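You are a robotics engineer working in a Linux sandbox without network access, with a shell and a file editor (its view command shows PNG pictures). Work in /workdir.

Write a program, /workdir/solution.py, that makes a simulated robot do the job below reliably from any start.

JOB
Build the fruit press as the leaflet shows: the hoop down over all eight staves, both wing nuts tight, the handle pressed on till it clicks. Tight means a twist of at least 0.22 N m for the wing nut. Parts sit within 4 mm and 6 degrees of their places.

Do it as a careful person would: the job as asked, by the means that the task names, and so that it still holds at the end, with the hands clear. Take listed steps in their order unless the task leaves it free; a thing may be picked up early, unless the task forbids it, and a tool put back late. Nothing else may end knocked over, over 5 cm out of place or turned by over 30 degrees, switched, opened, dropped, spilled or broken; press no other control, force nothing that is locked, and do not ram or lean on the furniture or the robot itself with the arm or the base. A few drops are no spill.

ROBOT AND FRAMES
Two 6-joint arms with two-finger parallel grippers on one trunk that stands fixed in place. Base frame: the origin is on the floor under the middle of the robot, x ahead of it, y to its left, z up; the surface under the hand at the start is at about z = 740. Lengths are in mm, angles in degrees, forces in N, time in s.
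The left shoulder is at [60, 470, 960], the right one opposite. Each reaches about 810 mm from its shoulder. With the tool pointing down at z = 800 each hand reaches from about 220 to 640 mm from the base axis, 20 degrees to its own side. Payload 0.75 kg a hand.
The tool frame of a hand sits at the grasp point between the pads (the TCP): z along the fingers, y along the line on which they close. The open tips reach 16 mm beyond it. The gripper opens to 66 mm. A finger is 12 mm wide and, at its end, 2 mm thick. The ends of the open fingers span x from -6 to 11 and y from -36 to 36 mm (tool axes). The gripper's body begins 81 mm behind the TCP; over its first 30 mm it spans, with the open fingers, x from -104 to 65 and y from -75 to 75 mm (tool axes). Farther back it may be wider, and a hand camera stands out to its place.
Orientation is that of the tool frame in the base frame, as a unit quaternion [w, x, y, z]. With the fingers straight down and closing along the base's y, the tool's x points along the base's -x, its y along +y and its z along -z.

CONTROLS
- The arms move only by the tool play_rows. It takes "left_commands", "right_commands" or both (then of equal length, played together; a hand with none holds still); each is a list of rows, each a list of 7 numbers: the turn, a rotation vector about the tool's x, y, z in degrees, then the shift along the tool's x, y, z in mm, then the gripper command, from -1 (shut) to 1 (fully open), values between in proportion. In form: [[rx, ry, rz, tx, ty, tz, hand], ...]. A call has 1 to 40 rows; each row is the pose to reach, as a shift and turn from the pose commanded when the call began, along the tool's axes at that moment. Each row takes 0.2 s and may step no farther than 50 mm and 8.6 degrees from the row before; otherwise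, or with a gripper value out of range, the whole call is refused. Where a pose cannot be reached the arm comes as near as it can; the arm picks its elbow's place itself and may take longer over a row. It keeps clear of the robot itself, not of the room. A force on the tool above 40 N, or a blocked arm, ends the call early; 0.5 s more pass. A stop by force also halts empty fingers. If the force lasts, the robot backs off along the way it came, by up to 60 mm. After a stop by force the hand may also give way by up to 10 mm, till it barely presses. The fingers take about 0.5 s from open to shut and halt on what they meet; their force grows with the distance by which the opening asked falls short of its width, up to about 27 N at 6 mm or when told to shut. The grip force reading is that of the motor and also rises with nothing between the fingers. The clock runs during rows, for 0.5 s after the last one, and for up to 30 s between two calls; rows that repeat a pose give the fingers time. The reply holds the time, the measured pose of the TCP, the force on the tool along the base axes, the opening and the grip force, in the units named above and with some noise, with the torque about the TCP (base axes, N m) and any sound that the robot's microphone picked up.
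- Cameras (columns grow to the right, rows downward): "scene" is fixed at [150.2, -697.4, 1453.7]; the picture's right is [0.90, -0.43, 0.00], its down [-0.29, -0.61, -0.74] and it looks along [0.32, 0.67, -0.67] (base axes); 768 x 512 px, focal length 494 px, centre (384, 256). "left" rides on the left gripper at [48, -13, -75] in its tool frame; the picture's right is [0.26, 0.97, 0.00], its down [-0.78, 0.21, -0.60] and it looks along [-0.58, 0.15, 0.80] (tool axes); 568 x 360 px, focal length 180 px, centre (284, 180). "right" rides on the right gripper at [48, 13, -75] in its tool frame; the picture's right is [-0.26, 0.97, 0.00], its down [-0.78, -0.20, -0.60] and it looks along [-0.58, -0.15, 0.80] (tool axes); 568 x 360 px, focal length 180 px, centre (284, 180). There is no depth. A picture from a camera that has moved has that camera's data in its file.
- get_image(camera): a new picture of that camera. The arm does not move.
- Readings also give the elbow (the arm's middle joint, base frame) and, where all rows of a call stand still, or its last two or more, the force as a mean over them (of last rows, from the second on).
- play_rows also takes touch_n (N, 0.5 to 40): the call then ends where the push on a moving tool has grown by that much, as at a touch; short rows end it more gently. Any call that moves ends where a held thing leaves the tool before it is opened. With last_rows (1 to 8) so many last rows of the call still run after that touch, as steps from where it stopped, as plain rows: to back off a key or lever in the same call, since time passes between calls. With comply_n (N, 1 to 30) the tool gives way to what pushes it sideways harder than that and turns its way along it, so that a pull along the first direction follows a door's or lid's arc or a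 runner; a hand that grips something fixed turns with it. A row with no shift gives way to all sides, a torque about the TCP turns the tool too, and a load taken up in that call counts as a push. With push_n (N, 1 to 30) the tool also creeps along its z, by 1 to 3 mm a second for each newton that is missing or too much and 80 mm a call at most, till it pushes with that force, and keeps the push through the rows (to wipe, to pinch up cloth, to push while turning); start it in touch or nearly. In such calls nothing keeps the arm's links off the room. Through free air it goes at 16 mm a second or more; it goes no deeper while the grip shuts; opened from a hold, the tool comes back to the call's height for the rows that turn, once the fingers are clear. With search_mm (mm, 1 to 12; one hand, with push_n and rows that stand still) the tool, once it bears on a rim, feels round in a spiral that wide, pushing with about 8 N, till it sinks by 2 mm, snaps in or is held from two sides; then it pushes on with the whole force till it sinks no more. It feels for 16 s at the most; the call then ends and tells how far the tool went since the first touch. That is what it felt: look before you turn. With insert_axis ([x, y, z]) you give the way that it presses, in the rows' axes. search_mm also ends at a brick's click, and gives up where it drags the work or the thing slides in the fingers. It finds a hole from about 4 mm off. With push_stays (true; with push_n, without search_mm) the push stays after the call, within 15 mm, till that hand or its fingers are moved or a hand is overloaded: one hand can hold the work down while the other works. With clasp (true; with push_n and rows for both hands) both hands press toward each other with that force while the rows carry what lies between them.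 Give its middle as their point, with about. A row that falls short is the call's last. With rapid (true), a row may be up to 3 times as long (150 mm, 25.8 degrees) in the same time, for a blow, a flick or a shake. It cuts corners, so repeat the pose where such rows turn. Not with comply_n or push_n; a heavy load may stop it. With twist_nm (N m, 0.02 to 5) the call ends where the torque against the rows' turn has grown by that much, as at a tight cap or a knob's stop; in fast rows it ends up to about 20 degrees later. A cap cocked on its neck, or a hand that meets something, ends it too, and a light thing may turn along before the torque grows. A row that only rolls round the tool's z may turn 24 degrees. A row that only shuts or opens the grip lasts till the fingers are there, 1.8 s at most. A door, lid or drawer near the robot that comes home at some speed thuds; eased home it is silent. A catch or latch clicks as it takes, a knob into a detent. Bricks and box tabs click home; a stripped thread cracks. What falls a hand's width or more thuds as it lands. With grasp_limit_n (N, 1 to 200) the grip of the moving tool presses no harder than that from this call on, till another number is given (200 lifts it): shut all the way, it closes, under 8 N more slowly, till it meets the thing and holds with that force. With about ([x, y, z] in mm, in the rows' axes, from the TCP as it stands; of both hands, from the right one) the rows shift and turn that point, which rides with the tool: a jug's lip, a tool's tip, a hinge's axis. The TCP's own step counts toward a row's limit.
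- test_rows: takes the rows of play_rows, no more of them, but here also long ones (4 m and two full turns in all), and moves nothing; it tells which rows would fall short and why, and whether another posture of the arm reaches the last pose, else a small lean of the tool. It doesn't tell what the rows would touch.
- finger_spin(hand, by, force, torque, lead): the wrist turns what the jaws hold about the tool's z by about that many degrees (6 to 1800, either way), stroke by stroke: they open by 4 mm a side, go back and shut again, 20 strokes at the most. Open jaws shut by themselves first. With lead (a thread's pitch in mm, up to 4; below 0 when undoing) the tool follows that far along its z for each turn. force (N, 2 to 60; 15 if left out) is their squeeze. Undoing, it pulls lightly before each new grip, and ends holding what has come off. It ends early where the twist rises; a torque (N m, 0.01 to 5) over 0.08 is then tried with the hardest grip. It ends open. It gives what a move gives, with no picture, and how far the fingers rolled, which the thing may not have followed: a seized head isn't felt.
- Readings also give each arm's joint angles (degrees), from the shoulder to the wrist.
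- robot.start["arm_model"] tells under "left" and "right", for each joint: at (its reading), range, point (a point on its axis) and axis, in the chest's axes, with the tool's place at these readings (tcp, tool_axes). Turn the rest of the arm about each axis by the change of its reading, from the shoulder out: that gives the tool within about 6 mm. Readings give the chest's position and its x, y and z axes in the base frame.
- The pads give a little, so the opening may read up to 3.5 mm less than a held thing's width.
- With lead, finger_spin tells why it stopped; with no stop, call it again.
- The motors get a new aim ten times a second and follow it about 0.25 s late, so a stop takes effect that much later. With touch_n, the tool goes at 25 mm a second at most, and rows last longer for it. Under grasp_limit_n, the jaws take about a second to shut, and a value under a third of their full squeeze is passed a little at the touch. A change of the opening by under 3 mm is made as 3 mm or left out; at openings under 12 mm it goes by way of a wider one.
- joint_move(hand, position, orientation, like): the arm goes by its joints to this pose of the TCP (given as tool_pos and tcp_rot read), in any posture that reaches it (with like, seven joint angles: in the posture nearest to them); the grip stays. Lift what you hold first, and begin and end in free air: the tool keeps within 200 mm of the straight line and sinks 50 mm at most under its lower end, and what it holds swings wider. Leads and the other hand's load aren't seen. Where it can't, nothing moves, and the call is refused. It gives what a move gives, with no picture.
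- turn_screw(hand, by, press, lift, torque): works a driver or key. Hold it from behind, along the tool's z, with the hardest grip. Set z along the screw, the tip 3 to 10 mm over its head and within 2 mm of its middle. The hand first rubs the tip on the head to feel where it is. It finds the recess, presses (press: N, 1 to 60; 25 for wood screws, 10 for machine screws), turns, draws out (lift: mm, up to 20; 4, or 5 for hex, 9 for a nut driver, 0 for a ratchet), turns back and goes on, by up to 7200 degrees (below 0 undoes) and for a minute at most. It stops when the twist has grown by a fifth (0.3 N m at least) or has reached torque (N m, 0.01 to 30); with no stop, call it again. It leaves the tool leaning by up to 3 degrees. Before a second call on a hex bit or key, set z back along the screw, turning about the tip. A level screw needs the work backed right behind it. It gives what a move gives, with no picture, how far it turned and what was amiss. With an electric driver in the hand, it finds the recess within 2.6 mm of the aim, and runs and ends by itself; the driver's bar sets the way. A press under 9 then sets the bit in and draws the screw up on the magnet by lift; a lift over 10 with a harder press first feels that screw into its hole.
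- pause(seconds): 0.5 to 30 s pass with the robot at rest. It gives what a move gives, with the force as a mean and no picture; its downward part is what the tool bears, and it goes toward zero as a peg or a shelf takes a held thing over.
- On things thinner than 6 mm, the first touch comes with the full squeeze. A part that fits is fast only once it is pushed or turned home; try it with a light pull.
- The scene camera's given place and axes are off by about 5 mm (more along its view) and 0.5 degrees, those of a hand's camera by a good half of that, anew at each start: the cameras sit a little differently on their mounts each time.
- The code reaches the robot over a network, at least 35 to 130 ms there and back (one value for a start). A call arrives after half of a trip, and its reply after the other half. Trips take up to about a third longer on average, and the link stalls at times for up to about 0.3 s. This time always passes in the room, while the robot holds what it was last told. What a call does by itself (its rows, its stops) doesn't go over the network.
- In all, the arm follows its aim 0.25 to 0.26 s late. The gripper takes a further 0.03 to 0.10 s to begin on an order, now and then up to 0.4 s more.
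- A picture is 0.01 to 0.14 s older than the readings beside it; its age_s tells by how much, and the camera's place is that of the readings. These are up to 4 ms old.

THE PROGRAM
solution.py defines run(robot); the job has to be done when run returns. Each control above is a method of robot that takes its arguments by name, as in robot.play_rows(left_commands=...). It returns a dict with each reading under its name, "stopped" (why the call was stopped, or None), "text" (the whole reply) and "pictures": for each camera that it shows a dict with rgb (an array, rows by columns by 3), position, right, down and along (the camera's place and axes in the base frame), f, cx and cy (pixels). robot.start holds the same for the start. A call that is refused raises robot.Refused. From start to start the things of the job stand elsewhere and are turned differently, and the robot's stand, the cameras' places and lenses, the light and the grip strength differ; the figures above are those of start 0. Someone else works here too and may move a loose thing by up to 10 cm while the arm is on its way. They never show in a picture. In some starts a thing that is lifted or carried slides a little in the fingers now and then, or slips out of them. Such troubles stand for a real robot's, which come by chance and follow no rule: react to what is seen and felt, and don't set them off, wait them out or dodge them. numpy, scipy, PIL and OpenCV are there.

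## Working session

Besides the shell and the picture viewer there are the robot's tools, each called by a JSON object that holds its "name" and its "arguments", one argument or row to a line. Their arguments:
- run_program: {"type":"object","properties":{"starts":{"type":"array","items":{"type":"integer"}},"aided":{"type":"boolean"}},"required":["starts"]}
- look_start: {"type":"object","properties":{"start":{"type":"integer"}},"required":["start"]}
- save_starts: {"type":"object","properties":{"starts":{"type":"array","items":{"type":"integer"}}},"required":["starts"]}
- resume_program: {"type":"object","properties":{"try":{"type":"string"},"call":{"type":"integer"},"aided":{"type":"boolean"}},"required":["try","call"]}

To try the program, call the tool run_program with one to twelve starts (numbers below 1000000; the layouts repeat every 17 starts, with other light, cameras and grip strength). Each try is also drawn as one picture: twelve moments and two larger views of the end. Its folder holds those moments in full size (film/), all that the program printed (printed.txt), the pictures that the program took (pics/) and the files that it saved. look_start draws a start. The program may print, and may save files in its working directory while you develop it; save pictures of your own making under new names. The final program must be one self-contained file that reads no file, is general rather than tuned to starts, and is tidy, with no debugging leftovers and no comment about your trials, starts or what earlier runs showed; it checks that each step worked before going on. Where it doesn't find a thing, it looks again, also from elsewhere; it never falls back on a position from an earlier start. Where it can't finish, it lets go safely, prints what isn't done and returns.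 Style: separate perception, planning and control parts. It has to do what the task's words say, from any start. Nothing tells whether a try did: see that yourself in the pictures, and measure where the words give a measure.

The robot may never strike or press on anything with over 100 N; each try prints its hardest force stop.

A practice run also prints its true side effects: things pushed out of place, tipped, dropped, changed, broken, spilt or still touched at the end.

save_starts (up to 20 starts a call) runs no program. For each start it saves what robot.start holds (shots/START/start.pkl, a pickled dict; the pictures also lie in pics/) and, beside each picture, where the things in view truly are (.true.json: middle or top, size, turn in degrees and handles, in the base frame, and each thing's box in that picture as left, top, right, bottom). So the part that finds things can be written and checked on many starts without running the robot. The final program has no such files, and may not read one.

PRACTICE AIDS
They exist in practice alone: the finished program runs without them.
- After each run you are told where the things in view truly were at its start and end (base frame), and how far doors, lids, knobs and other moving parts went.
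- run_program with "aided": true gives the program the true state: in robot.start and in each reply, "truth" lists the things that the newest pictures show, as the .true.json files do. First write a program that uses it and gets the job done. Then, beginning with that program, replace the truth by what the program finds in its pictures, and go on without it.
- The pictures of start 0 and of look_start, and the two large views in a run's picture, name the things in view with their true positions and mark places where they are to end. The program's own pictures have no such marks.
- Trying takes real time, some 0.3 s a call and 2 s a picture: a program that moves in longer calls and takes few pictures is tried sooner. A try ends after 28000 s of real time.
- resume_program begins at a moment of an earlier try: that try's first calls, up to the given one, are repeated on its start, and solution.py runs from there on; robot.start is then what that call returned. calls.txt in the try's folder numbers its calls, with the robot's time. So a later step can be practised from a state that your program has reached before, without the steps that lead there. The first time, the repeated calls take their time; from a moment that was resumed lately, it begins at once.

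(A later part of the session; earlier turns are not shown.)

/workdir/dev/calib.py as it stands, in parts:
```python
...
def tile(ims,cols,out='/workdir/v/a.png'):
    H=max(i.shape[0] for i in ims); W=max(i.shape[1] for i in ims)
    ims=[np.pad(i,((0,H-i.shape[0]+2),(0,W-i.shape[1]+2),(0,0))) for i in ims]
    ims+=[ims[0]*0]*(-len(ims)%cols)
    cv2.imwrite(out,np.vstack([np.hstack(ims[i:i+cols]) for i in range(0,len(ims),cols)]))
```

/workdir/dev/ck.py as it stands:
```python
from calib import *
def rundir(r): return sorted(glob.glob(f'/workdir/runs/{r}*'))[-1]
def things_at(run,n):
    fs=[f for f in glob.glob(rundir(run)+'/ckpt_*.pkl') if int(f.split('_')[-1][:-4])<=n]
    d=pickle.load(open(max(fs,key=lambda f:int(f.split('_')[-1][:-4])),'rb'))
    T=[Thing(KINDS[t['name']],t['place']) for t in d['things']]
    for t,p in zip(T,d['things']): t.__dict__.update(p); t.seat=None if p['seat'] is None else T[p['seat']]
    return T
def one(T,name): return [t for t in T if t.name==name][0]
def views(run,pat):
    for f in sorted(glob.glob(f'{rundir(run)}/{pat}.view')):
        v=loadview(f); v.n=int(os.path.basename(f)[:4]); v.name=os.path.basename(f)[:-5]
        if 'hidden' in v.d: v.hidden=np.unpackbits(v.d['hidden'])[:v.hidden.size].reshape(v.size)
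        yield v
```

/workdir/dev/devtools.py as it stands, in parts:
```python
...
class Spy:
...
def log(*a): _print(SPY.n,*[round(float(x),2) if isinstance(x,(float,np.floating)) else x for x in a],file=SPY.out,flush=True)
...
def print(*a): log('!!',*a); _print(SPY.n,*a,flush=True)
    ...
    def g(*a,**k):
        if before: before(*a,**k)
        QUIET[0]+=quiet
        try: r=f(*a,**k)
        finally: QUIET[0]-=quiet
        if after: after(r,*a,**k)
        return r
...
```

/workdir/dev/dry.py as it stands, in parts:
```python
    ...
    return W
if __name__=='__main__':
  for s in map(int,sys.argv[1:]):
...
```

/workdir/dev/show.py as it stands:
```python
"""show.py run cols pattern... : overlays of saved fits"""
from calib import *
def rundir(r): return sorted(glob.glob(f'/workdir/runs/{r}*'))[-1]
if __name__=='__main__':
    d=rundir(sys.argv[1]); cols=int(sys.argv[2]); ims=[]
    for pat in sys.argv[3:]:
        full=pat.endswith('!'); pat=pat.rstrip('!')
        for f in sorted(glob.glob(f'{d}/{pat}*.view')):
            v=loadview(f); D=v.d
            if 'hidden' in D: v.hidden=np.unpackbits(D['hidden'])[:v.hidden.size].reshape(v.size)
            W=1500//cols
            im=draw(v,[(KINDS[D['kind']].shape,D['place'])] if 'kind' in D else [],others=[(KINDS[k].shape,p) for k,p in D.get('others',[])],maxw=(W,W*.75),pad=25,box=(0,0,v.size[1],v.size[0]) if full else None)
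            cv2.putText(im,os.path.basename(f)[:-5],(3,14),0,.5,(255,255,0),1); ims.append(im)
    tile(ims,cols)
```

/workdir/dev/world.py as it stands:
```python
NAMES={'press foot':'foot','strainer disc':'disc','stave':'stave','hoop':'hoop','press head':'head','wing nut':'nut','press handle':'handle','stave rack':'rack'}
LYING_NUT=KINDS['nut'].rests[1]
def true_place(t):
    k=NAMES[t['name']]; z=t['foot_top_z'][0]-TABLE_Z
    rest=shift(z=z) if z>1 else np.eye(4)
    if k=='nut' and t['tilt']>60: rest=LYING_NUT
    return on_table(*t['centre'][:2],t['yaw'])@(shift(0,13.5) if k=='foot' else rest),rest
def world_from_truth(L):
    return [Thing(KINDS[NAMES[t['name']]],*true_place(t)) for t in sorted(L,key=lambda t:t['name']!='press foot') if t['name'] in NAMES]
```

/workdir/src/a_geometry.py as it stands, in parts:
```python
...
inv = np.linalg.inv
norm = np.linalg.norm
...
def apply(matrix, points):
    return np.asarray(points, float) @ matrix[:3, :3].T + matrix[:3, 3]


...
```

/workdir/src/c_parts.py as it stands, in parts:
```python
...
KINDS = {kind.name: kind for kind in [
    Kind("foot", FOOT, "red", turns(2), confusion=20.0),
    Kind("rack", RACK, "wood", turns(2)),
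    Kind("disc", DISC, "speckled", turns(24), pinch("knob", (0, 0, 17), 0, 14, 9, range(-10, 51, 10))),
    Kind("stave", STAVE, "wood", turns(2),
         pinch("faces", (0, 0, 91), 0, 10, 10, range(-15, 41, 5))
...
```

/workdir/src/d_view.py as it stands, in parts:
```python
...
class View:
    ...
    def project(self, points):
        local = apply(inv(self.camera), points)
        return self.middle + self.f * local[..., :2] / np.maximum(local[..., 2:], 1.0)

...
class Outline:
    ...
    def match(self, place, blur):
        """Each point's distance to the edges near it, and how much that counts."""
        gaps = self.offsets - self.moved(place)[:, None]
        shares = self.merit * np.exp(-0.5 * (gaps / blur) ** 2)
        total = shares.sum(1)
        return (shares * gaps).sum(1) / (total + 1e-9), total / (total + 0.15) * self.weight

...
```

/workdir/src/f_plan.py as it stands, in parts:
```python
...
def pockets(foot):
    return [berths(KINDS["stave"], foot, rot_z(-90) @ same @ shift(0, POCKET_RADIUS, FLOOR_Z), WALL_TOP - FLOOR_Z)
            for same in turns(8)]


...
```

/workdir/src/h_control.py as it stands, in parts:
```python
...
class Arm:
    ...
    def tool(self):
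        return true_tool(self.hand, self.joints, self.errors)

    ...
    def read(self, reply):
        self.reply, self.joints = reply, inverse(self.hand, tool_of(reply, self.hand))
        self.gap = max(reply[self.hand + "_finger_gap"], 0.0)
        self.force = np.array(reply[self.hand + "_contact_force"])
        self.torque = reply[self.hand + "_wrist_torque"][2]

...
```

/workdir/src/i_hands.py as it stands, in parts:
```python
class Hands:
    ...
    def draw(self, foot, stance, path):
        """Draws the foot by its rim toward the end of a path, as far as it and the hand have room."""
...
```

View /workdir/v/a.png

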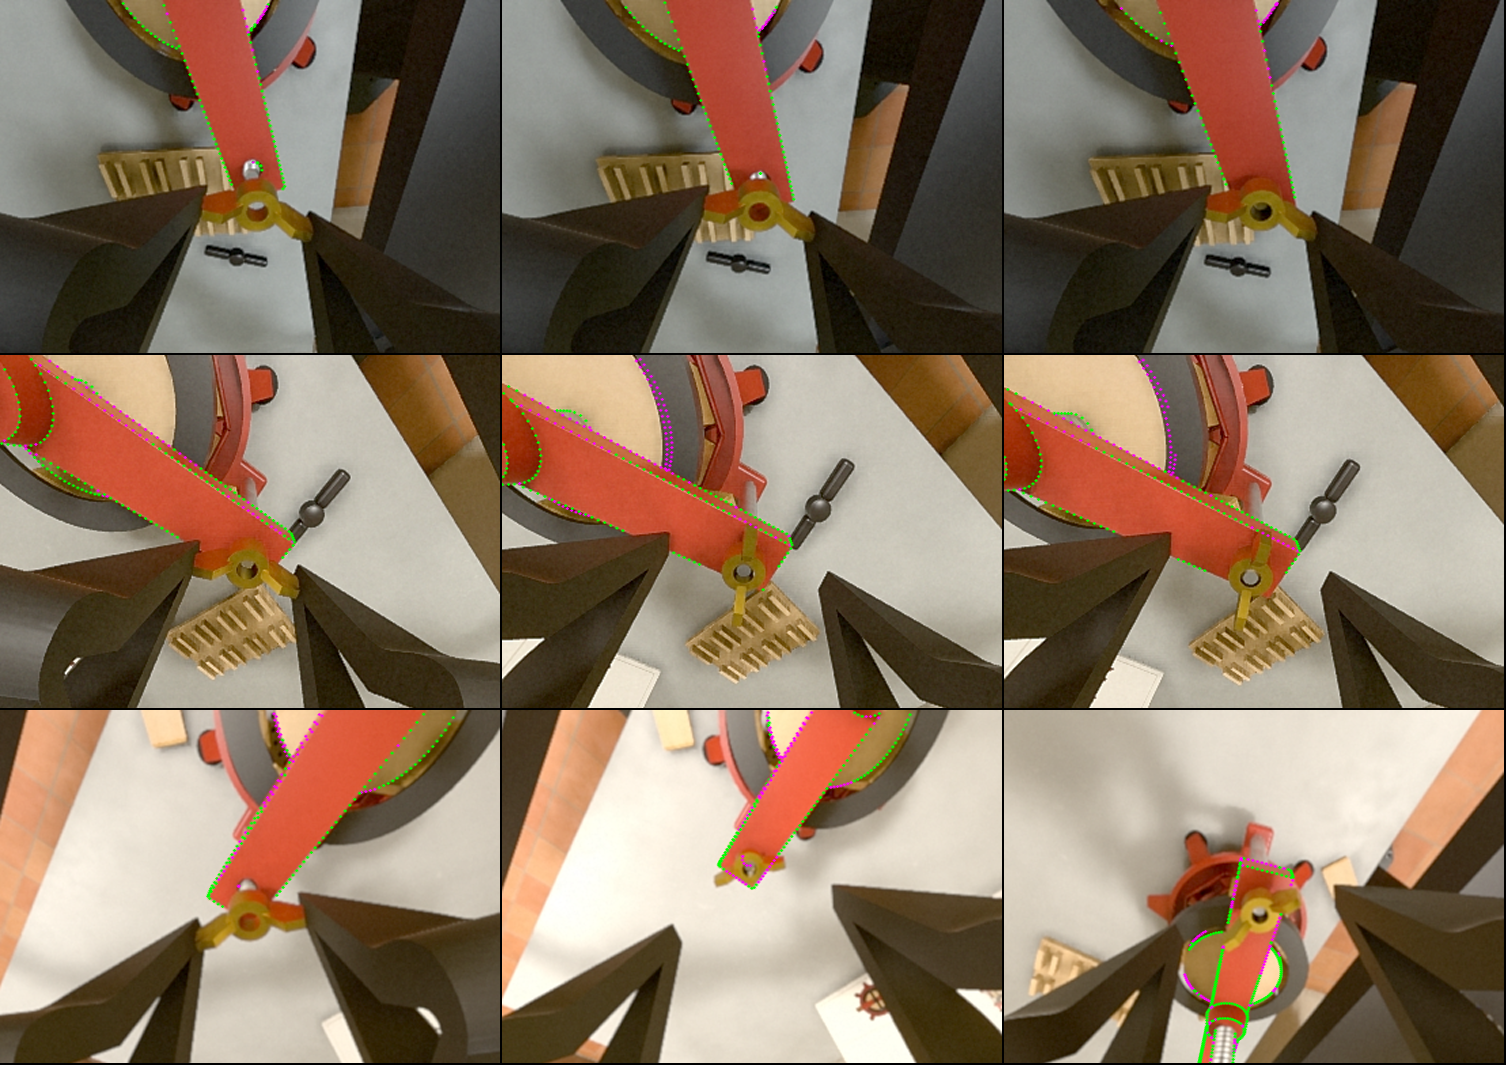

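```bash
cd /workdir/dev && cat > hist.py <<'EOF'
"""hist.py run name : changes of the true places"""
from ck import *
run,name=sys.argv[1:3]; seen=[]
for f in sorted(glob.glob(f'{rundir(run)}/*.view')):
    d=pickle.load(open(f,'rb'))
    for t in d['truth'] or []:
        if NAMES.get(t['name'])==name and not any(norm(np.array(t['centre'])-c)<4 and abs(t['tilt']-k)<4 for c,k in seen):
            seen.append((np.array(t['centre']),t['tilt'])); print(os.path.basename(f),t['centre'],t['yaw'],t['tilt'])
EOF
python3 hist.py 036_start0 stave | tail -42; grep "==\|!!" ../runs/036_start0/log.txt | cut -c1-170 | awk '$1>240 && $1<620'
```

```text
241 == LEFT disc [359.9  -1.6 805.1] -172 [([360.0, -4.0, 803.0], 42.0, 0)] foot [([374.0, 0.0, 845.0], 97.0, 0)]
241 ===== STEP fit_staves
241 == GRASP stave left edges 25 0.0 cost 0.19 open 58 [615.8 188.3 801.5]
261 == LEAVE foot cost 0.85 open 58 [367.1 -56.3 792. ]
281 == LEFT stave [368.2 -56.3 840. ] -173 [([368.0, -56.0, 840.0], -173.0, 0)] foot [([374.0, 0.0, 845.0], 97.0, 0)]
281 == GRASP stave left edges 20 0.0 cost 0.11 open 58 [629.4 259.8 801.6]
296 == LEAVE foot cost 1.22 open 58 [415.5   5.7 789.9]
312 == LEFT stave [414.    7.  839.8] -82 [([415.0, 6.0, 840.0], -83.0, 0)] foot [([374.0, 0.0, 845.0], 97.0, 0)]
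312 == GRASP stave left edges 10 0.0 cost 0.03 open 58 [564.  203.5 801.7]
327 == LEAVE foot cost 0.09 open 58 [304.6  -7.3 789.7]
346 == LEFT stave [305.3  -8.1 839.6] -82 [([306.0, -9.0, 840.0], -83.0, 0)] foot [([374.0, 0.0, 845.0], 97.0, 0)]
346 == GRASP stave left edges 5 0.0 cost 0.01 open 58 [578.9 271.2 801.5]
361 == LEAVE foot cost 0.63 open 58 [352.8  53.8 789.5]
376 == LEFT stave [350.8  53.2 840.1] 8 [([354.0, 53.0, 840.0], 7.0, 0)] foot [([374.0, 0.0, 845.0], 97.0, 0)]
376 == GRASP stave left faces 40 0.0 cost 0.8 open 34 [528.8 283.5 801.6]
392 == LEAVE foot cost 5.52 open 34 [401.8 -34.9 789.8]
411 == LEFT stave [407.  -39.5 841.4] -127 [([368.0, -56.0, 840.0], -173.0, 0)] foot [([374.0, 0.0, 845.0], 97.0, 0)]
411 == GRASP stave left faces 15 0.0 cost 0.12 open 34 [512.4 214.2 801. ]
428 == LEAVE foot cost 0.31 open 34 [329.3 -51.3 792.3]
445 == LEFT stave [327.1 -44.7 839.9] -38 [([327.0, -45.0, 840.0], 143.0, 0)] foot [([374.0, 0.0, 845.0], 97.0, 0)]
445 == GRASP stave left faces 5 0.0 cost 0.01 open 34 [463.4 226.2 801. ]
460 == LEAVE foot cost 0.05 open 34 [394.3  42.8 789.6]
480 == LEFT stave [394.5  42.2 840.7] -37 [([378.0, 59.0, 841.0], -36.0, 36)] foot [([374.0, 0.0, 845.0], 97.0, 0)]
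480 == GRASP stave left faces 5 0.0 cost 0.01 open 34 [482.2 293.  802.1]
496 == LEAVE foot cost 0.01 open 34 [317.2  31.9 790.5]
512 == LEFT stave [315.   32.6 840.4] 52 [([317.0, 32.0, 840.0], -127.0, 0)] foot [([374.0, 0.0, 845.0], 97.0, 0)]
512 ===== STEP fit_hoop
512 == GRASP hoop right wall 0 0.0 cost 0.01 open 42 [ 348.7 -326.   749. ]
528 == LEAVE foot cost 0.04 open 42 [358.9  -1.1 875.2]
581 == LEFT hoop [361.8  -3.1 885. ] -105 [([359.0, 1.0, 891.0], 45.0, 6)] foot [([374.0, 0.0, 845.0], 97.0, 0)]
581 ===== STEP fit_head
581 == GRASP head right along 20 0.0 cost 1.18 open 39 [ 572.  -293.3  800.5]
599 == LEAVE foot cost 1.2 open 39 [361.8  -3.1 877.5]
617 == LEFT head [361.2  -3.4 938.9] -82 [([360.0, -1.0, 935.0], 97.0, 0)] foot [([374.0, 0.0, 845.0], 97.0, 0)]
617 ===== STEP fit_nuts
617 == GRASP nut left tips -65 0.0 cost 0.82 open 65 [561.2 121.1 749.1]Traceback (most recent call last):
  File "/workdir/dev/hist.py", line 7, in <module>
    if NAMES.get(t['name'])==name and not any(norm(np.array(t['centre'])-c)<4 and abs(t['tilt']-k)<4 for c,k in seen):
       ^^^^^
NameError: name 'NAMES' is not defined
```

```bash
cd /workdir/dev && sed -i '1a exec(open("/workdir/dev/world.py").read())' ck.py && python3 hist.py 036_start0 stave | tail -32; awk '$1>=376 && $1<=411 || $1>=460 && $1<=480' ../runs/036_start0/log.txt | grep -v "stops so far': 1}$" | cut -c1-170
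```

```text
0346_foot.view [306.0, -9.0, 840.0] -83.0 0
0361_held1_stave.view [481.0, 292.0, 802.0] -104.0 0
0361_held1_stave.view [530.0, 281.0, 802.0] -104.0 0
0361_held1_stave.view [578.0, 269.0, 836.0] -104.0 1
0361_held1_stave.view [514.0, 213.0, 802.0] -103.0 0
0363_foot.view [356.0, 52.0, 878.0] 8.0 1
0365_foot.view [353.0, 52.0, 865.0] 8.0 1
0370_foot.view [353.0, 54.0, 847.0] 7.0 1
0376_foot.view [354.0, 53.0, 840.0] 7.0 0
0392_held1_stave.view [530.0, 281.0, 834.0] -103.0 1
0394_foot.view [401.0, -35.0, 874.0] -127.0 4
0398_foot.view [404.0, -39.0, 870.0] -127.0 1
0405_foot.view [403.0, -37.0, 848.0] -128.0 3
0411_foot.view [232.0, -71.0, 745.0] 51.0 90
0428_held1_stave.view [517.0, 212.0, 835.0] -103.0 0
0430_foot.view [329.0, -47.0, 877.0] 146.0 2
0433_foot.view [328.0, -46.0, 864.0] 143.0 2
0439_foot.view [328.0, -44.0, 851.0] 143.0 2
0445_foot.view [327.0, -45.0, 840.0] 143.0 0
0460_held1_stave.view [467.0, 226.0, 835.0] -104.0 0
0462_foot.view [392.0, 43.0, 877.0] -40.0 4
0464_foot.view [394.0, 42.0, 868.0] -39.0 3
0472_foot.view [396.0, 41.0, 855.0] -40.0 4
0478_foot.view [352.0, 49.0, 841.0] 7.0 6
0478_foot.view [378.0, 59.0, 841.0] -36.0 36
0496_held1_stave.view [485.0, 293.0, 836.0] -104.0 1
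0498_foot.view [320.0, 31.0, 881.0] -128.0 1
0501_foot.view [318.0, 32.0, 865.0] -128.0 1
0506_foot.view [317.0, 33.0, 850.0] -128.0 1
0512_foot.view [317.0, 32.0, 840.0] -127.0 0
0575_foot.view [368.0, -53.0, 840.0] -173.0 4
0946_spun.view [381.0, 58.0, 841.0] -33.0 40
376 track foot 0.6 843 moved [ 0.3 -0.2  0.3] [ 0.4  0.1 -0. ]
376 track stave 0.83 63 moved [ 0.7 -0.6 -1.6] [-0.5 -0.1 -0.1]
376 == LEFT stave [350.8  53.2 840.1] 8 [([354.0, 53.0, 840.0], 7.0, 0)] foot [([374.0, 0.0, 845.0], 97.0, 0)]
376 checkpoint
376 == GRASP stave left faces 40 0.0 cost 0.8 open 34 [528.8 283.5 801.6]
379 track rack 0.66 769 moved [-0.8 -0.8 -0.7] [-0.3  0.   0.2]
379 track stave 0.72 147 moved [0.4 2.7 0.8] [ 0.  -0.2  0.1]
380   step to [530.4 295.1 854. ] miss [0.9 1.8 1.6] F [1.5 0.9 2.2] gap 33.8
381 track rack 0.67 824 moved [ 0.4 -0.4  0.1] [0. 0. 0.]
381 track stave 0.71 168 moved [-0.1 -1.1 -1.6] [ 0.   0.1 -0. ]
382   step to [528.5 284.  841. ] miss [-0.   0.1 -0. ] F [ 1.2 -0.2  1.6] gap 33.8
383   step to [528.1 282.  838.5] miss [-0.3  0.7 -1.3] F [-0.7  0.7  1.6] gap 33.8
384   step to [527.6 279.9 835.9] miss [ 0.1  0.8 -0.9] F [2.9 0.9 1.6] gap 33.8
385   step to [527.1 277.8 833.4] miss [ 0.3 -0.1  1.1] F [2.3 1.1 2.1] gap 33.8
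386   step to [527.1 277.8 833.4] miss [ 0.4 -0.5  0.6] F [1.5 1.1 1.7] gap 33.8
388   grip 0 9.0
389   step to [528.6 283.9 758. ] miss [2.3 0.6 1.5] F [ 7.1  0.5 -3.9] gap 9.0
390   step to [528.6 283.9 768. ] miss [-1.5  0.6  0. ] F [-2.1  0.6 -2.9] gap 9.0
391   step to [528.6 283.9 784.5] miss [-2.5  0.4 -2. ] F [-0.5 -0.6 -2.3] gap 9.0
392 held stave 0.69 135 slack 1 [-1.5  0.2 -1.5  0.6 -3.   0.8]
392 == LEAVE foot cost 5.52 open 34 [401.8 -34.9 789.8]
394 held stave 0.5 137 slack 1 [ 2.3 -0.1  3.3 -0.3  0.7  0.8]
394 held stave 0.51 138 slack 3.0 [ 2.1 -0.2  3.8 -0.3  0.5  1.1]
394 track foot 0.66 372 moved [ 2.2 -1.8  0.5] [-0.2 -0.   0. ]
395   step to [404.  -37.  815.4] miss [-0.6  1.8 -1.7] F [-9.3  8.8 -1.1] gap 9.0
396   step to [404.  -37.  815.4] miss [-1.6 -0.6 -0.2] F [-7.3  5.7 -0.1] gap 9.0
397   step to [404.  -37.  815.4] miss [ 0.  -1.2 -1.2] F [ 2.7 -2.4  1.3] gap 9.0
398 held stave 0.46 135 slack 1 [-1.7  0.2 -1.5 -0.2 -2.7  0.6]
398 held stave 0.45 122 slack 3.0 [-12.1   5.6  15.3 -11.7  20.7 -16. ]
398 track foot 0.73 285 moved [-0.3 -0.1 -0.5] [ 0.1 -0.  -0.1]
399   step to [403.7 -36.9 809.8] miss [3.  2.2 4. ] F [ 6.9 -6.6 -2.1] gap 9.0
400   step to [403.7 -36.9 809.8] miss [1.8 0.8 0.3] F [-0.1 -0.2  1.8] gap 9.0
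401   step to [403.7 -36.9 809.8] miss [-0.2  0.4 -1.3] F [-8.   7.7 -0.8] gap 9.0
402   step to [403.7 -36.9 806.5] miss [ 0.4 -0.1  1.8] F [-4.6  3.9  0.8] gap 9.0
403   step to [403.7 -36.9 803.2] miss [-2.3 -0.3 -1.7] F [-7.8  6.7 -0.3] gap 9.0
404   step to [403.7 -36.9 799.8] miss [-3.  -0.  -1.4] F [-8.   7.2 -0.7] gap 9.0
405 held stave 0.33 137 slack 1 [-1.8 -0.5 -2.2  0.4 -1.5  2. ]
405 held stave 0.53 130 slack 3.0 [ -9.1   4.   12.2 -12.1  13.1 -13.9]
405 track foot 0.72 358 moved [-0.   0.3  0.2] [-0.2  0.1  0.1]
406   step to [403.6 -36.7 787.1] miss [-16.7  16.7  43.9] F [-22.3  19.1   6.8] gap 9.0
408   grip 34 33.8
409   step to [403.6  -2.3 935.4] miss [-12.1   7.6  -5.4] F [-16.4  14.7   4.7] gap 33.8
410   step to [424.1  13.4 955.9] miss [-18.5  16.9 -25.3] F [-8.   7.2  5. ] gap 33.8
411 track foot 0.54 518 moved [ 2.9 -3.2  1.2] [-0.8  0.4  0.6]
411 track stave 0.68 64 moved [-2.7  0.2  0.1] [ 0.5  0.1 -0.1]
411 == LEFT stave [407.  -39.5 841.4] -127 [([368.0, -56.0, 840.0], -173.0, 0)] foot [([374.0, 0.0, 845.0], 97.0, 0)]
411 checkpoint
411 == GRASP stave left faces 15 0.0 cost 0.12 open 34 [512.4 214.2 801. ]
460 held stave 0.63 96 slack 1 [-3.   0.4  1.   1.8  3.8 -1.3]
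460 == LEAVE foot cost 0.05 open 34 [394.3  42.8 789.6]
462 held stave 0.56 93 slack 1 [-2.9  0.4  1.2  1.3  2.9 -1.5]
462 track foot 0.65 796 moved [ 0.  -0.1  0.2] [ 0.1 -0.1  0.2]
463   step to [394.2  42.9 814.9] miss [-1.1 -0.4  1.2] F [-5.   7.2 -1.2] gap 9.0
464 held stave 0.56 92 slack 1 [-2.8  0.3  1.   1.4  3.6 -1.6]
464 track foot 0.64 786 moved [-0.3 -0.3 -0.2] [ 0.1  0.1 -0.2]
465   step to [394.   42.6 809.8] miss [ 0.9 -1.5  0.4] F [ 1.9 -2.3  1.4] gap 9.0
466   step to [394.   42.6 809.8] miss [ 0.2 -0.1 -1.1] F [ 4.  -6.7 -1.1] gap 9.0
467   step to [394.   42.6 806.4] miss [ 0.4 -0.4  2.4] F [ 5.2 -6.9 -0.9] gap 9.0
468   step to [394.   42.6 803.1] miss [-0.   0.1  0.5] F [ 0.9 -2.   1. ] gap 9.0
469   step to [394.   42.6 799.8] miss [ 1.1 -0.8  3.6] F [ 0.4 -1.2  7.4] gap 9.0
470   step to [394.   42.6 799.8] miss [ 1.1 -0.8  3.6] F [-4.5  6.3  4.6] gap 9.0
471   step to [394.   42.6 799.8] miss [ 1.2 -0.8  3.6] F [-5.2  7.1  6.6] gap 9.0
472 held stave 0.54 96 slack 1 [-2.4  0.4  0.6  1.8  3.9 -1.9]
472 held stave 0.56 66 slack 3.0 [-0.4 -1.5 -0.3 -0.2 -1.   1.3]
472 track foot 0.64 726 moved [-0.4  0.2 -0.1] [-0.  0. -0.]
473   step to [393.6  42.8 786.6] miss [ 5.5 -6.3 17.3] F [ 0.6 -0.5 19.7] gap 9.0
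475   grip 34 33.8
476   step to [391.8  40.8 905.8] miss [-0.2  2.7 -1.2] F [ 0.3  0.1 -3.4] gap 33.8
477   step to [386.6  43.9 938.2] miss [-0.5  0.9 -1.9] F [-0.4  1.5 -3.8] gap 33.8
478 track foot 0.53 736 moved [0.3 0.1 0.8] [ 0.1 -0.1 -0. ]
478 track stave 0.42 58 moved [-5.8 -0.  -1.7] [0.5 0.6 1.7]
480 track foot 0.65 737 moved [ 0.5 -0.7  0.2] [-0.2 -0.1  0.1]
480 track stave 0.4 4 moved [ 0.2  0.8 -1.4] [0.3 0.2 0.2]
480 == LEFT stave [394.5  42.2 840.7] -37 [([378.0, 59.0, 841.0], -36.0, 36)] foot [([374.0, 0.0, 845.0], 97.0, 0)]
480 checkpoint
480 == GRASP stave left faces 5 0.0 cost 0.01 open 34 [482.2 293.  802.1]
```

```bash
cd /workdir/dev && cat > t_held.py <<'EOF'
from ck import *
ims=[]
run=sys.argv[1]
for n in sys.argv[2:]:
    for v in views(run,f'{int(n):04d}_held1*'):
        S=KINDS[v.d['kind']].shape
        P=np.vstack([v.project(apply(T,S.vertices)) for T in (v.tool@v.d['gripped'],v.d['place'])]); b=(*np.maximum(P.min(0)-15,0).astype(int),*(P.max(0)+15).astype(int))
        for T in (v.tool@v.d['gripped'],v.d['place']):
            ims.append(draw(v,[(S,T)],maxw=(250,480),box=b))
tile(ims,6)
EOF
python3 t_held.py 036_start0 392 394 398 460 464 472
```

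```text
(no output)
```

View /workdir/v/a.png

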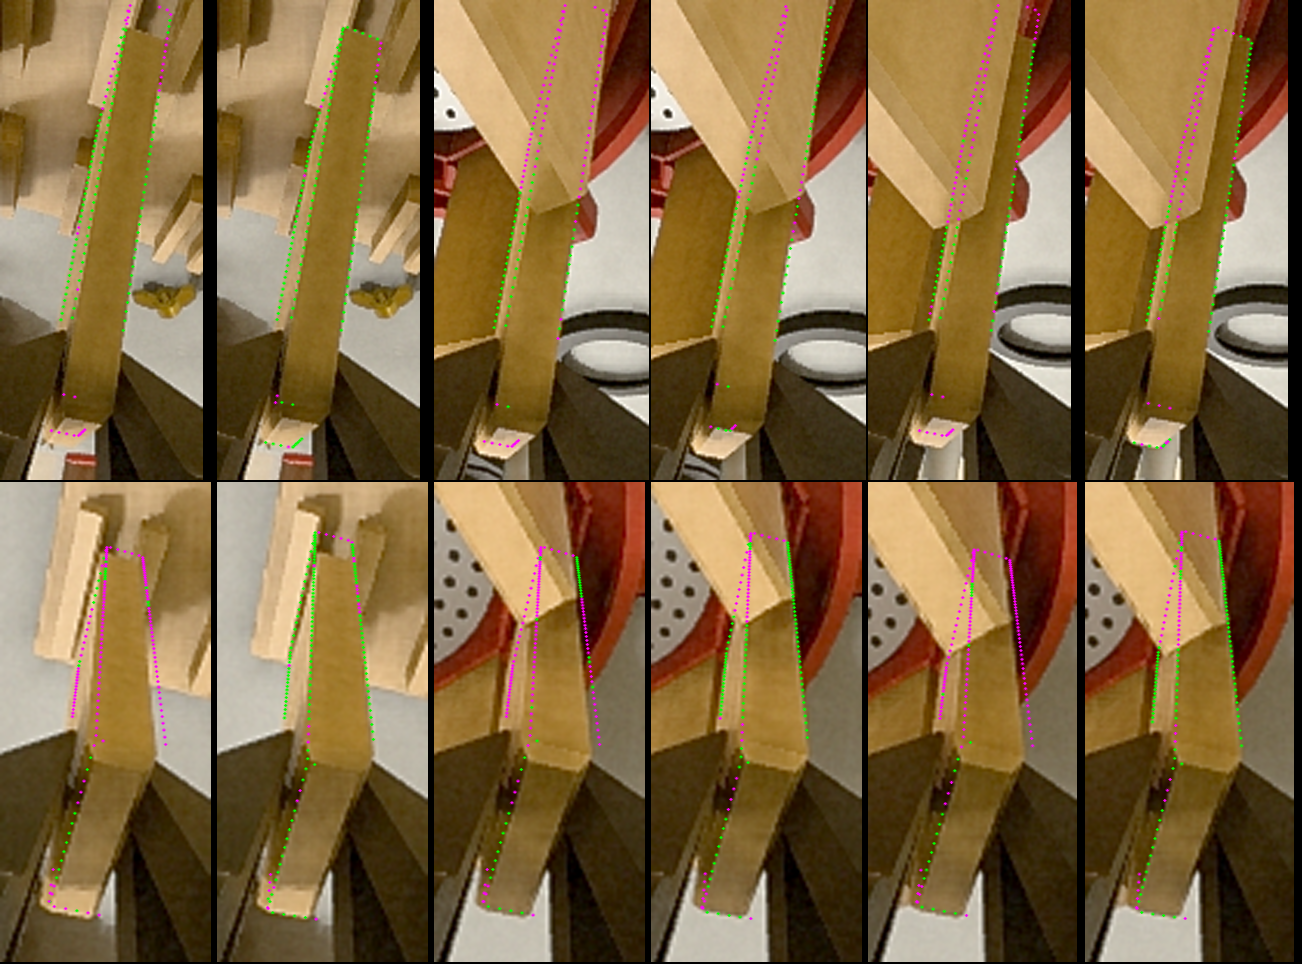

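```bash
cd /workdir/dev && cat > t_held2.py <<'EOF'
from ck import *
import re
def insertions(run):
    L=open(rundir(run)+'/log.txt').read().split('\n'); out=[]; cur=None
    for l in L:
        m=re.match(r'(\d+) == GRASP stave (\w+) (\w+) (-?\d+)',l)
        if m: cur=dict(n0=int(m[1]),hand=m[2],name=m[3],lean=int(m[4]))
        m=re.match(r'(\d+) (== LEFT stave|!!)',l)
        if m and cur: cur['n1']=int(m[1]); cur['ok']='LEFT' in m[2]; cur['line']=l; out.append(cur); cur=None
    return out
if __name__=='__main__':
  for run in sys.argv[1:]:
    for I in insertions(run):
        fs=[f for f in sorted(glob.glob(rundir(run)+'/*_held1_stave.view')) if I['n0']<int(os.path.basename(f)[:4])<I['n1']]
        if len(fs)<3: continue
        D=[pickle.load(open(f,'rb')) for f in fs]; ff=fs[-1].replace('held1_stave','foot')
        if not os.path.exists(ff): continue
        foot=pickle.load(open(ff,'rb'))['place']; last=D[-1]
        P=min([(foot@g[0].local) for g in pockets(None)],key=lambda P:norm(P[:3,3]-last['place'][:3,3]))
        errs=[(inv(P)@last['tool']@H)[:2,3] for H in [D[0]['gripped']]+[inv(d['tool'])@d['place'] for d in D]]
        print(run[4:],I['n0'],I['name'],I['lean'],'ok' if I['ok'] else 'BAD',' '.join(f'({e[0]:5.1f},{e[1]:4.1f})' for e in errs))
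EOF
python3 t_held2.py 036_start0 036_start1 036_start2 036_start3 036_start10 036_start13
```

```text
start0 241 edges 25 ok ( -1.5,-2.7) ( -0.6,-0.2) ( -0.5,-0.4) ( -0.5,-0.3) ( -0.8, 0.6)
start0 281 edges 20 ok ( -0.9,-1.5) ( -0.6, 0.7) ( -0.6, 0.3) ( -0.6, 0.3) ( -0.6, 1.1)
start0 312 edges 10 ok ( -0.4, 1.3) ( -0.9,-1.8) ( -0.6, 0.3) ( -0.6, 0.3) ( -0.6, 0.0)
start0 346 edges 5 ok ( -0.8, 0.3) ( -0.1,-1.7) ( -0.5, 1.3) ( -0.6, 1.2) ( -0.4, 0.4)
start0 376 faces 40 ok ( -4.4,-2.0) (  0.9,-1.7) ( -5.5,-0.9) (  0.7,-0.9) ( -1.7,-0.8)
start0 411 faces 15 ok (  3.4,-2.3) ( -0.4,-0.8) ( -0.2,-0.7) ( -0.2,-0.7) ( -0.7, 0.0)
start0 445 faces 5 ok (  4.1, 2.7) (  0.9,-0.0) (  2.2, 0.6) (  1.0, 0.5) ( -0.0,-0.2)
start0 480 faces 5 ok ( -2.7, 0.9) (  0.9, 0.6) ( -2.0,-0.3) ( -1.7, 0.5) (  1.4, 0.6)
start1 327 edges 25 ok (  0.5,-0.9) (  0.5, 0.1) (  0.5,-0.1) (  0.5,-0.1) (  0.6, 0.3)
start1 365 faces 20 ok ( -0.5, 1.3) (  1.1, 0.6) (  0.6, 0.4) (  0.7, 0.4) ( -0.6,-0.0)
start1 398 edges 15 ok (  0.4,-1.1) (  0.1, 4.9) (  0.6,-0.3) (  0.4,-0.0) (  0.4,-0.4)
start1 436 edges 0 ok (  1.2,-0.5) ( -0.2, 0.1) (  0.0, 0.1) (  0.1, 0.1) ( -0.0, 0.4)
start1 467 faces 5 ok (  1.7,-0.3) (  0.8, 0.6) ( -0.2, 0.5) ( -0.0, 0.6) ( -0.2, 0.4)
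start1 500 faces 10 ok ( -0.9, 0.0) ( -1.0, 0.2) ( -0.6, 0.4) ( -0.2, 0.4) ( -0.5, 0.9)
start1 534 faces 15 ok (  1.7, 2.0) (  0.0, 0.3) (  0.3, 0.3) (  0.3, 0.3) (  1.2, 0.3)
start1 565 faces 10 ok (  2.2,-0.6) (  2.2,-0.7) (  1.4,-1.0) ( -0.5,-1.2) ( -6.0,-1.5)
start1 598 faces 5 BAD (  6.7, 0.9) ( -0.5,-1.9) (  3.5,-0.7) ( -1.6,-1.3) ( -3.2,-0.1)
start2 211 edges 30 ok (  0.4, 1.2) (  0.1,-1.2) ( -0.3, 1.8) ( -0.3, 1.6) ( -0.8, 1.4)
start2 246 faces 20 ok ( -2.2,-0.1) (  1.0, 0.6) (  0.7, 0.5) (  0.7, 0.5) (  1.2, 0.5)
start2 280 faces 10 ok (  0.3, 0.5) ( -1.1,-0.3) ( -1.0,-0.1) ( -1.1,-0.0) ( -1.2,-0.1)
start2 313 edges 0 ok ( -0.7, 1.1) ( -1.4,-0.8) ( -0.9, 0.2) ( -0.8, 1.1) ( -0.9, 1.4)
start2 347 faces 0 ok (  1.8,-0.0) (  0.7, 0.2) (  0.5, 0.2) ( -1.1,-0.2) ( -0.3, 0.0)
start2 380 faces 5 ok ( -1.7,-1.5) ( -1.4,-0.7) ( -1.0,-0.7) (  0.6,-0.7) (  0.6,-0.8)
start2 417 faces 20 ok (  1.1, 0.6) ( -1.2,-0.2) ( -0.9,-0.2) ( -1.0,-0.1) ( -1.2,-0.1)
start2 451 faces 10 ok (  0.4, 0.9) (  1.7, 0.1) (  0.1,-0.1) ( -0.8,-0.0) ( -3.9,-0.0)
start2 485 faces 0 ok (  1.8, 0.8) (  0.6, 0.4) (  0.1, 0.2) ( -0.4, 0.2) ( -0.2, 0.2)
start3 235 edges 25 ok (  0.6,-0.8) (  1.1,-0.1) (  1.1, 1.0) (  1.0, 1.0) (  0.6, 1.4)
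start3 270 faces 20 ok ( -2.2, 0.7) ( -4.3,-1.1) (  0.5,-0.2) (  0.4,-0.2) (  1.0,-0.2)
start3 301 faces 10 ok (  0.7, 1.4) ( -0.8, 0.4) ( -0.5, 0.7) ( -0.5, 0.6) ( -0.9, 0.5)
start3 332 edges 0 ok (  0.8, 0.1) ( -1.0, 0.8) ( -0.5, 0.6) ( -0.5, 0.6) ( -0.6, 1.1)
start3 364 faces 0 ok (  2.1, 1.0) (  1.5, 0.6) (  1.1, 0.4) (  0.1, 0.1) (  0.6, 0.1)
start3 400 faces 5 ok ( -0.8,-0.3) ( -1.0,-0.5) ( -1.1,-0.3) ( -0.5,-0.5) ( -1.0,-0.2)
start3 432 faces 20 ok (  0.7, 2.1) (  0.4, 0.9) (  0.9, 1.4) (  0.7, 1.3) (  1.2, 1.3)
start3 468 faces 10 ok (  0.7,-0.2) (  0.1,-0.0) ( -0.5,-0.2) ( -1.6,-0.3) ( -5.9,-0.4)
start3 501 faces 0 ok (  1.8, 0.8) (  0.8, 0.4) (  0.4, 0.3) ( -0.1, 0.3) (  0.2, 0.4)
start10 254 edges 25 ok ( -1.4,-1.6) ( -0.4,-2.0) ( -0.7,-0.1) ( -0.7,-0.0) ( -0.7,-0.1)
start10 287 faces 25 ok ( -6.0,-0.7) ( -0.0,-0.5) ( -0.3,-0.5) ( -0.2,-0.5) ( -0.8,-0.5)
start10 321 faces 10 ok (  3.4,-0.2) (  0.2,-0.5) (  0.4,-0.3) (  0.1,-0.2) (  1.2, 0.1)
start10 353 edges 5 ok (  0.8,-0.3) (  0.4,-0.2) (  0.2, 0.1) (  0.3, 0.1) (  0.2,-0.4)
start10 389 faces 40 BAD ( -6.1,-0.7) ( -4.1,-0.1) ( -2.4, 1.0) ( -2.1, 0.8)
start13 327 edges 25 ok (  0.5,-0.9) (  0.5, 0.1) (  0.5,-0.1) (  0.5,-0.1) (  0.6, 0.3)
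start13 365 faces 20 ok ( -0.5, 1.3) (  1.1, 0.6) (  0.6, 0.4) (  0.7, 0.4) ( -0.6,-0.0)
start13 398 edges 15 ok (  0.4,-1.1) (  0.1, 4.9) (  0.6,-0.3) (  0.4,-0.0) (  0.4,-0.4)
start13 436 edges 0 ok (  1.2,-0.5) ( -0.2, 0.1) (  0.0, 0.1) (  0.1, 0.1) ( -0.0, 0.4)
start13 467 faces 5 ok (  1.7,-0.3) (  0.8, 0.6) ( -0.2, 0.5) ( -0.0, 0.6) ( -0.2, 0.4)
start13 500 faces 10 ok ( -0.9, 0.0) ( -1.0, 0.2) ( -0.6, 0.4) ( -0.2, 0.4) ( -0.5, 0.9)
start13 534 faces 15 ok (  1.7, 2.0) (  0.0, 0.3) (  0.3, 0.3) (  0.3, 0.3) (  1.2, 0.3)
start13 565 faces 10 ok (  2.2,-0.6) (  2.2,-0.7) (  1.4,-1.0) ( -0.5,-1.2) ( -6.0,-1.5)
start13 598 faces 5 BAD (  6.7, 0.9) ( -0.5,-1.9) (  3.5,-0.7) ( -1.6,-1.3) ( -3.2,-0.1)
```

```bash
cd /workdir/dev && sed -i "s|^def rundir(r):.*|def rundir(r): return f'/workdir/runs/{r}' if os.path.isdir(f'/workdir/runs/{r}') else sorted(glob.glob(f'/workdir/runs/{r}*'))[-1]|" ck.py show.py && awk '$1>=389 && $1<=452' ../runs/036_start10/log.txt | grep -v "stops so far': 1}$" | cut -c1-170; python3 hist.py 036_start10 stave | tail -12
```

```text
389 track foot 0.62 825 moved [ 0.1  0.  -0.1] [0.1 0.1 0. ]
389 track stave 0.83 63 moved [ 0.7 -0.7 -1.1] [-0.5 -0.1 -0.1]
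389 == LEFT stave [343.4  44.2 840.6] 8 [([342.0, 48.0, 840.0], 9.0, 0)] foot [([337.0, -9.0, 845.0], -81.0, 0)]
389 checkpoint
389 == GRASP stave left faces 40 0.0 cost 1.05 open 34 [539.8 246.2 801.2]
391 track rack 0.69 562 moved [ 0.5  0.3 -1.2] [-0.2  0.   0. ]
391 track stave 0.75 146 moved [-1.4  2.4  0.5] [ 0.2 -0.2  0.3]
392   step to [535.1 258.1 852.7] miss [-2.3  3.  -1.3] F [-5.4  1.5  2. ] gap 33.9
393   step to [535.1 258.1 852.7] miss [ 0.3  1.4 -0.2] F [-4.9  0.6  0.9] gap 33.9
394 track rack 0.67 616 moved [0.1 0.2 0.5] [ 0.1 -0.1  0. ]
394 track stave 0.69 173 moved [ 0.4 -0.6 -0.7] [-0.1  0.  -0. ]
395   step to [539.2 248.7 841.2] miss [-1.4  1.  -0.4] F [-4.6  1.   1.8] gap 33.9
396   step to [540.  246.7 838.6] miss [-0.1  0.3 -0.6] F [-4.1  0.9  1.3] gap 33.9
397   step to [540.8 244.8 836.1] miss [ 0.1  0.2 -0.3] F [-5.8  1.7  1.1] gap 33.9
398   step to [541.7 242.8 833.5] miss [ 0.5 -0.2  0.4] F [-5.3  1.2  2.4] gap 33.9
399   step to [541.7 242.8 833.5] miss [ 1.2 -0.2  0.2] F [-3.9  1.8  1.6] gap 33.9
401   grip 0 9.0
402   step to [539.6 248.6 758.2] miss [-0.2  0.4 -0.6] F [ 2.2 -0.6 -3.8] gap 9.0
403   step to [539.6 248.6 768.2] miss [-1.5  1.2 -1.4] F [ 0.6 -0.1 -3.2] gap 9.0
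404   step to [539.6 248.6 784.7] miss [-1.4  1.3 -2.6] F [-1.   0.4 -3.3] gap 9.0
405 held stave 0.72 128 slack 1 [-3.8  1.1  1.1  0.6  0.9  0.3]
405 == LEAVE foot cost 5.53 open 34 [395.3 -43.4 790.2]
407 held stave 0.43 128 slack 1 [-1.9  0.3 -0.2  0.2 -1.4  1.5]
407 held stave 0.48 119 slack 3.0 [ 0.9 -0.1 -1.3 -0.4 -7.5  2.1]
407 track foot 0.61 336 moved [ 3.5 -1.6  0.3] [-0.3 -0.3  0.1]
408   step to [399.1 -45.2 815.9] miss [ 2.5  3.8 -0.7] F [-9.4  9.8 -0.5] gap 9.0
409   step to [399.1 -45.2 815.9] miss [ 1.5  2.1 -2.1] F [-6.4  7.2 -0.5] gap 9.0
410   step to [399.1 -45.2 815.9] miss [ 0.1  0.4 -0.7] F [-10.    8.3  -1.1] gap 9.0
411 held stave 0.47 129 slack 1 [-0.5  0.2 -1.6 -0.3 -2.8  0.7]
411 held stave 0.56 100 slack 3.0 [-12.2   6.3  12.3  -9.8  24.  -14.3]
411 track foot 0.7 330 moved [-0.8  0.6 -0.5] [-0.   0.2 -0.2]
412   step to [398.1 -44.7 810.3] miss [-19.4  16.3  21.3] F [-1.   0.9  1.2] gap 9.0
413   step to [398.1 -44.7 810.3] miss [-24.5  17.7  23.2] F [-7.2  4.6 -0.2] gap 9.0
414   step to [398.1 -44.7 810.3] miss [-24.8  17.2  22.5] F [-7.6  5.2  0.1] gap 9.0
415   step to [398.1 -44.7 810.3] miss [-22.3  15.1  21.9] F [ 0.  -0.3 -0.2] gap 9.0
415 !! Trying again: the hand does not get to its place.
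417 == LEAVE rack cost 2.79 open 34 [586.7 265.6 750.4]
419 held stave 0.68 108 slack 1 [ 3.7  1.7 -3.6  3.  -8.1  4.6]
419 track rack 0.67 309 moved [ 0.3  0.4 -0.5] [0.2 0.  0.2]
420   step to [586.8 266.2 773.6] miss [1.5 1.  1.5] F [ 5.9  0.3 -3.5] gap 9.0
421   step to [586.8 266.2 773.6] miss [0.3 1.9 0.6] F [-2.4  0.3  1.3] gap 9.0
422   step to [586.8 266.2 773.6] miss [-1.4  2.2 -2.1] F [-6.7  0.1  0.5] gap 9.0
423   step to [586.8 266.2 773.6] miss [-2.1  0.4 -2. ] F [-5.7  0.6  0.4] gap 9.0
424 held stave 0.67 110 slack 1 [ 2.8  1.1 -2.7  3.  -5.8  6. ]
424 track rack 0.68 388 moved [ 0.4 -0.   0.1] [-0.   0.  -0.2]
425   step to [587.4 265.9 768.7] miss [-2.1 -2.2 -0.1] F [-6.5  0.1  1.1] gap 9.0
426   step to [587.4 265.9 768.7] miss [-0.4 -1.6 -0.5] F [-6.5 -0.1  2. ] gap 9.0
427   step to [587.4 265.9 768.7] miss [ 0.6 -1.9  0.4] F [ 4.1 -0.7 -3.9] gap 9.0
428   step to [587.4 265.9 768.7] miss [ 2.3 -0.7  2.7] F [ 7.4 -0.3 -3.4] gap 9.0
429   step to [587.4 265.9 765.4] miss [0.4 0.5 1.6] F [ 0.2 -1.1  1.8] gap 9.0
430   step to [587.4 265.9 762. ] miss [0.8 1.2 1. ] F [-0.4  0.7  2.1] gap 9.0
431   step to [587.4 265.9 758.7] miss [1.9 0.7 3.5] F [-3.2  1.5  6.3] gap 9.0
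432   step to [587.4 265.9 758.7] miss [1.9 0.6 3.5] F [-6.1  0.4  5.1] gap 9.0
433   step to [587.4 265.9 758.7] miss [2.  0.6 3.5] F [-4.7  1.6  6. ] gap 9.0
434 held stave 0.64 108 slack 1 [ 3.9  1.7 -3.9  3.2 -7.5  4.3]
434 track rack 0.68 396 moved [ 0.2 -0.4 -0.2] [ 0.1 -0.1 -0.2]
435   step to [587.8 265.3 747.2] miss [ 5.6 -0.7 14.9] F [-7.8  4.  16.8] gap 9.1
437   grip 34 34.0
438   step to [583.5 284.2 854.6] miss [ 0.8 -0.5  1.5] F [ 7.7  0.2 -2.1] gap 34.0
439   step to [577.3 311.4 872.3] miss [0.6 0.9 0.4] F [ 6.9 -0.8 -3.3] gap 34.0
440 track rack 0.68 434 moved [ 1.8 -0.7 -0. ] [ 0.  -0.1 -0.8]
440 track stave 0.31 148 moved [12.3  1.5  3.8] [-0.4 -3.8 -0.5]
442 track rack 0.67 578 moved [-0.5  0.1  1. ] [-0.1  0.3 -0.3]
442 track stave 0.14 68 moved [-3.4 -1.5 -1.3] [-0.3  1.   0.2]
444 track rack 0.71 574 moved [-0.7 -1.  -0.4] [0.1 0.  0.1]
444 track stave 0.23 49 moved [ 0.2 -5.4 -0.6] [-1.   0.3 -1.4]
446 track rack 0.7 417 moved [ 0.3 -0.4  0.5] [-0.2 -0.1 -0.1]
446 track stave 0.66 67 moved [-2.5  8.5 -5.9] [3.3 1.7 0.3]
446 !! Trying again: the stave does not sit as it should.
448   step to [569.3 339.4 954.7] miss [-1.6 -1.3 -0.6] F [-0.3  0.  -3.6] gap 34.0
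448 checkpoint
448 == GRASP stave left faces 15 0.0 cost 0.06 open 34 [587.3 270.8 795.1]
450 track stave 0.42 90 moved [-0.2 -1.5  1.9] [ 0.1 -0.2 -3.3]
450 !! Trying again: the stave is not where it was.
452   step to [582.5 286.  918.2] miss [-2.  -2.  -0.3] F [-0.4  0.2 -3.1] gap 34.0
0370_foot.view [345.0, 46.0, 877.0] 9.0 2
0375_foot.view [343.0, 47.0, 866.0] 9.0 1
0383_foot.view [342.0, 48.0, 851.0] 9.0 1
0389_foot.view [342.0, 48.0, 840.0] 9.0 0
0405_held1_stave.view [534.0, 251.0, 834.0] -67.0 0
0407_foot.view [389.0, -36.0, 874.0] -126.0 1
0411_foot.view [396.0, -40.0, 864.0] -126.0 2
0419_held1_stave.view [580.0, 266.0, 836.0] -87.0 23
0419_held1_stave.view [354.0, -63.0, 842.0] -171.0 7
0424_held1_stave.view [577.0, 268.0, 821.0] -80.0 15
0434_held1_stave.view [581.0, 268.0, 813.0] -78.0 18
0440_rack.view [561.0, 325.0, 764.0] 112.0 99
```

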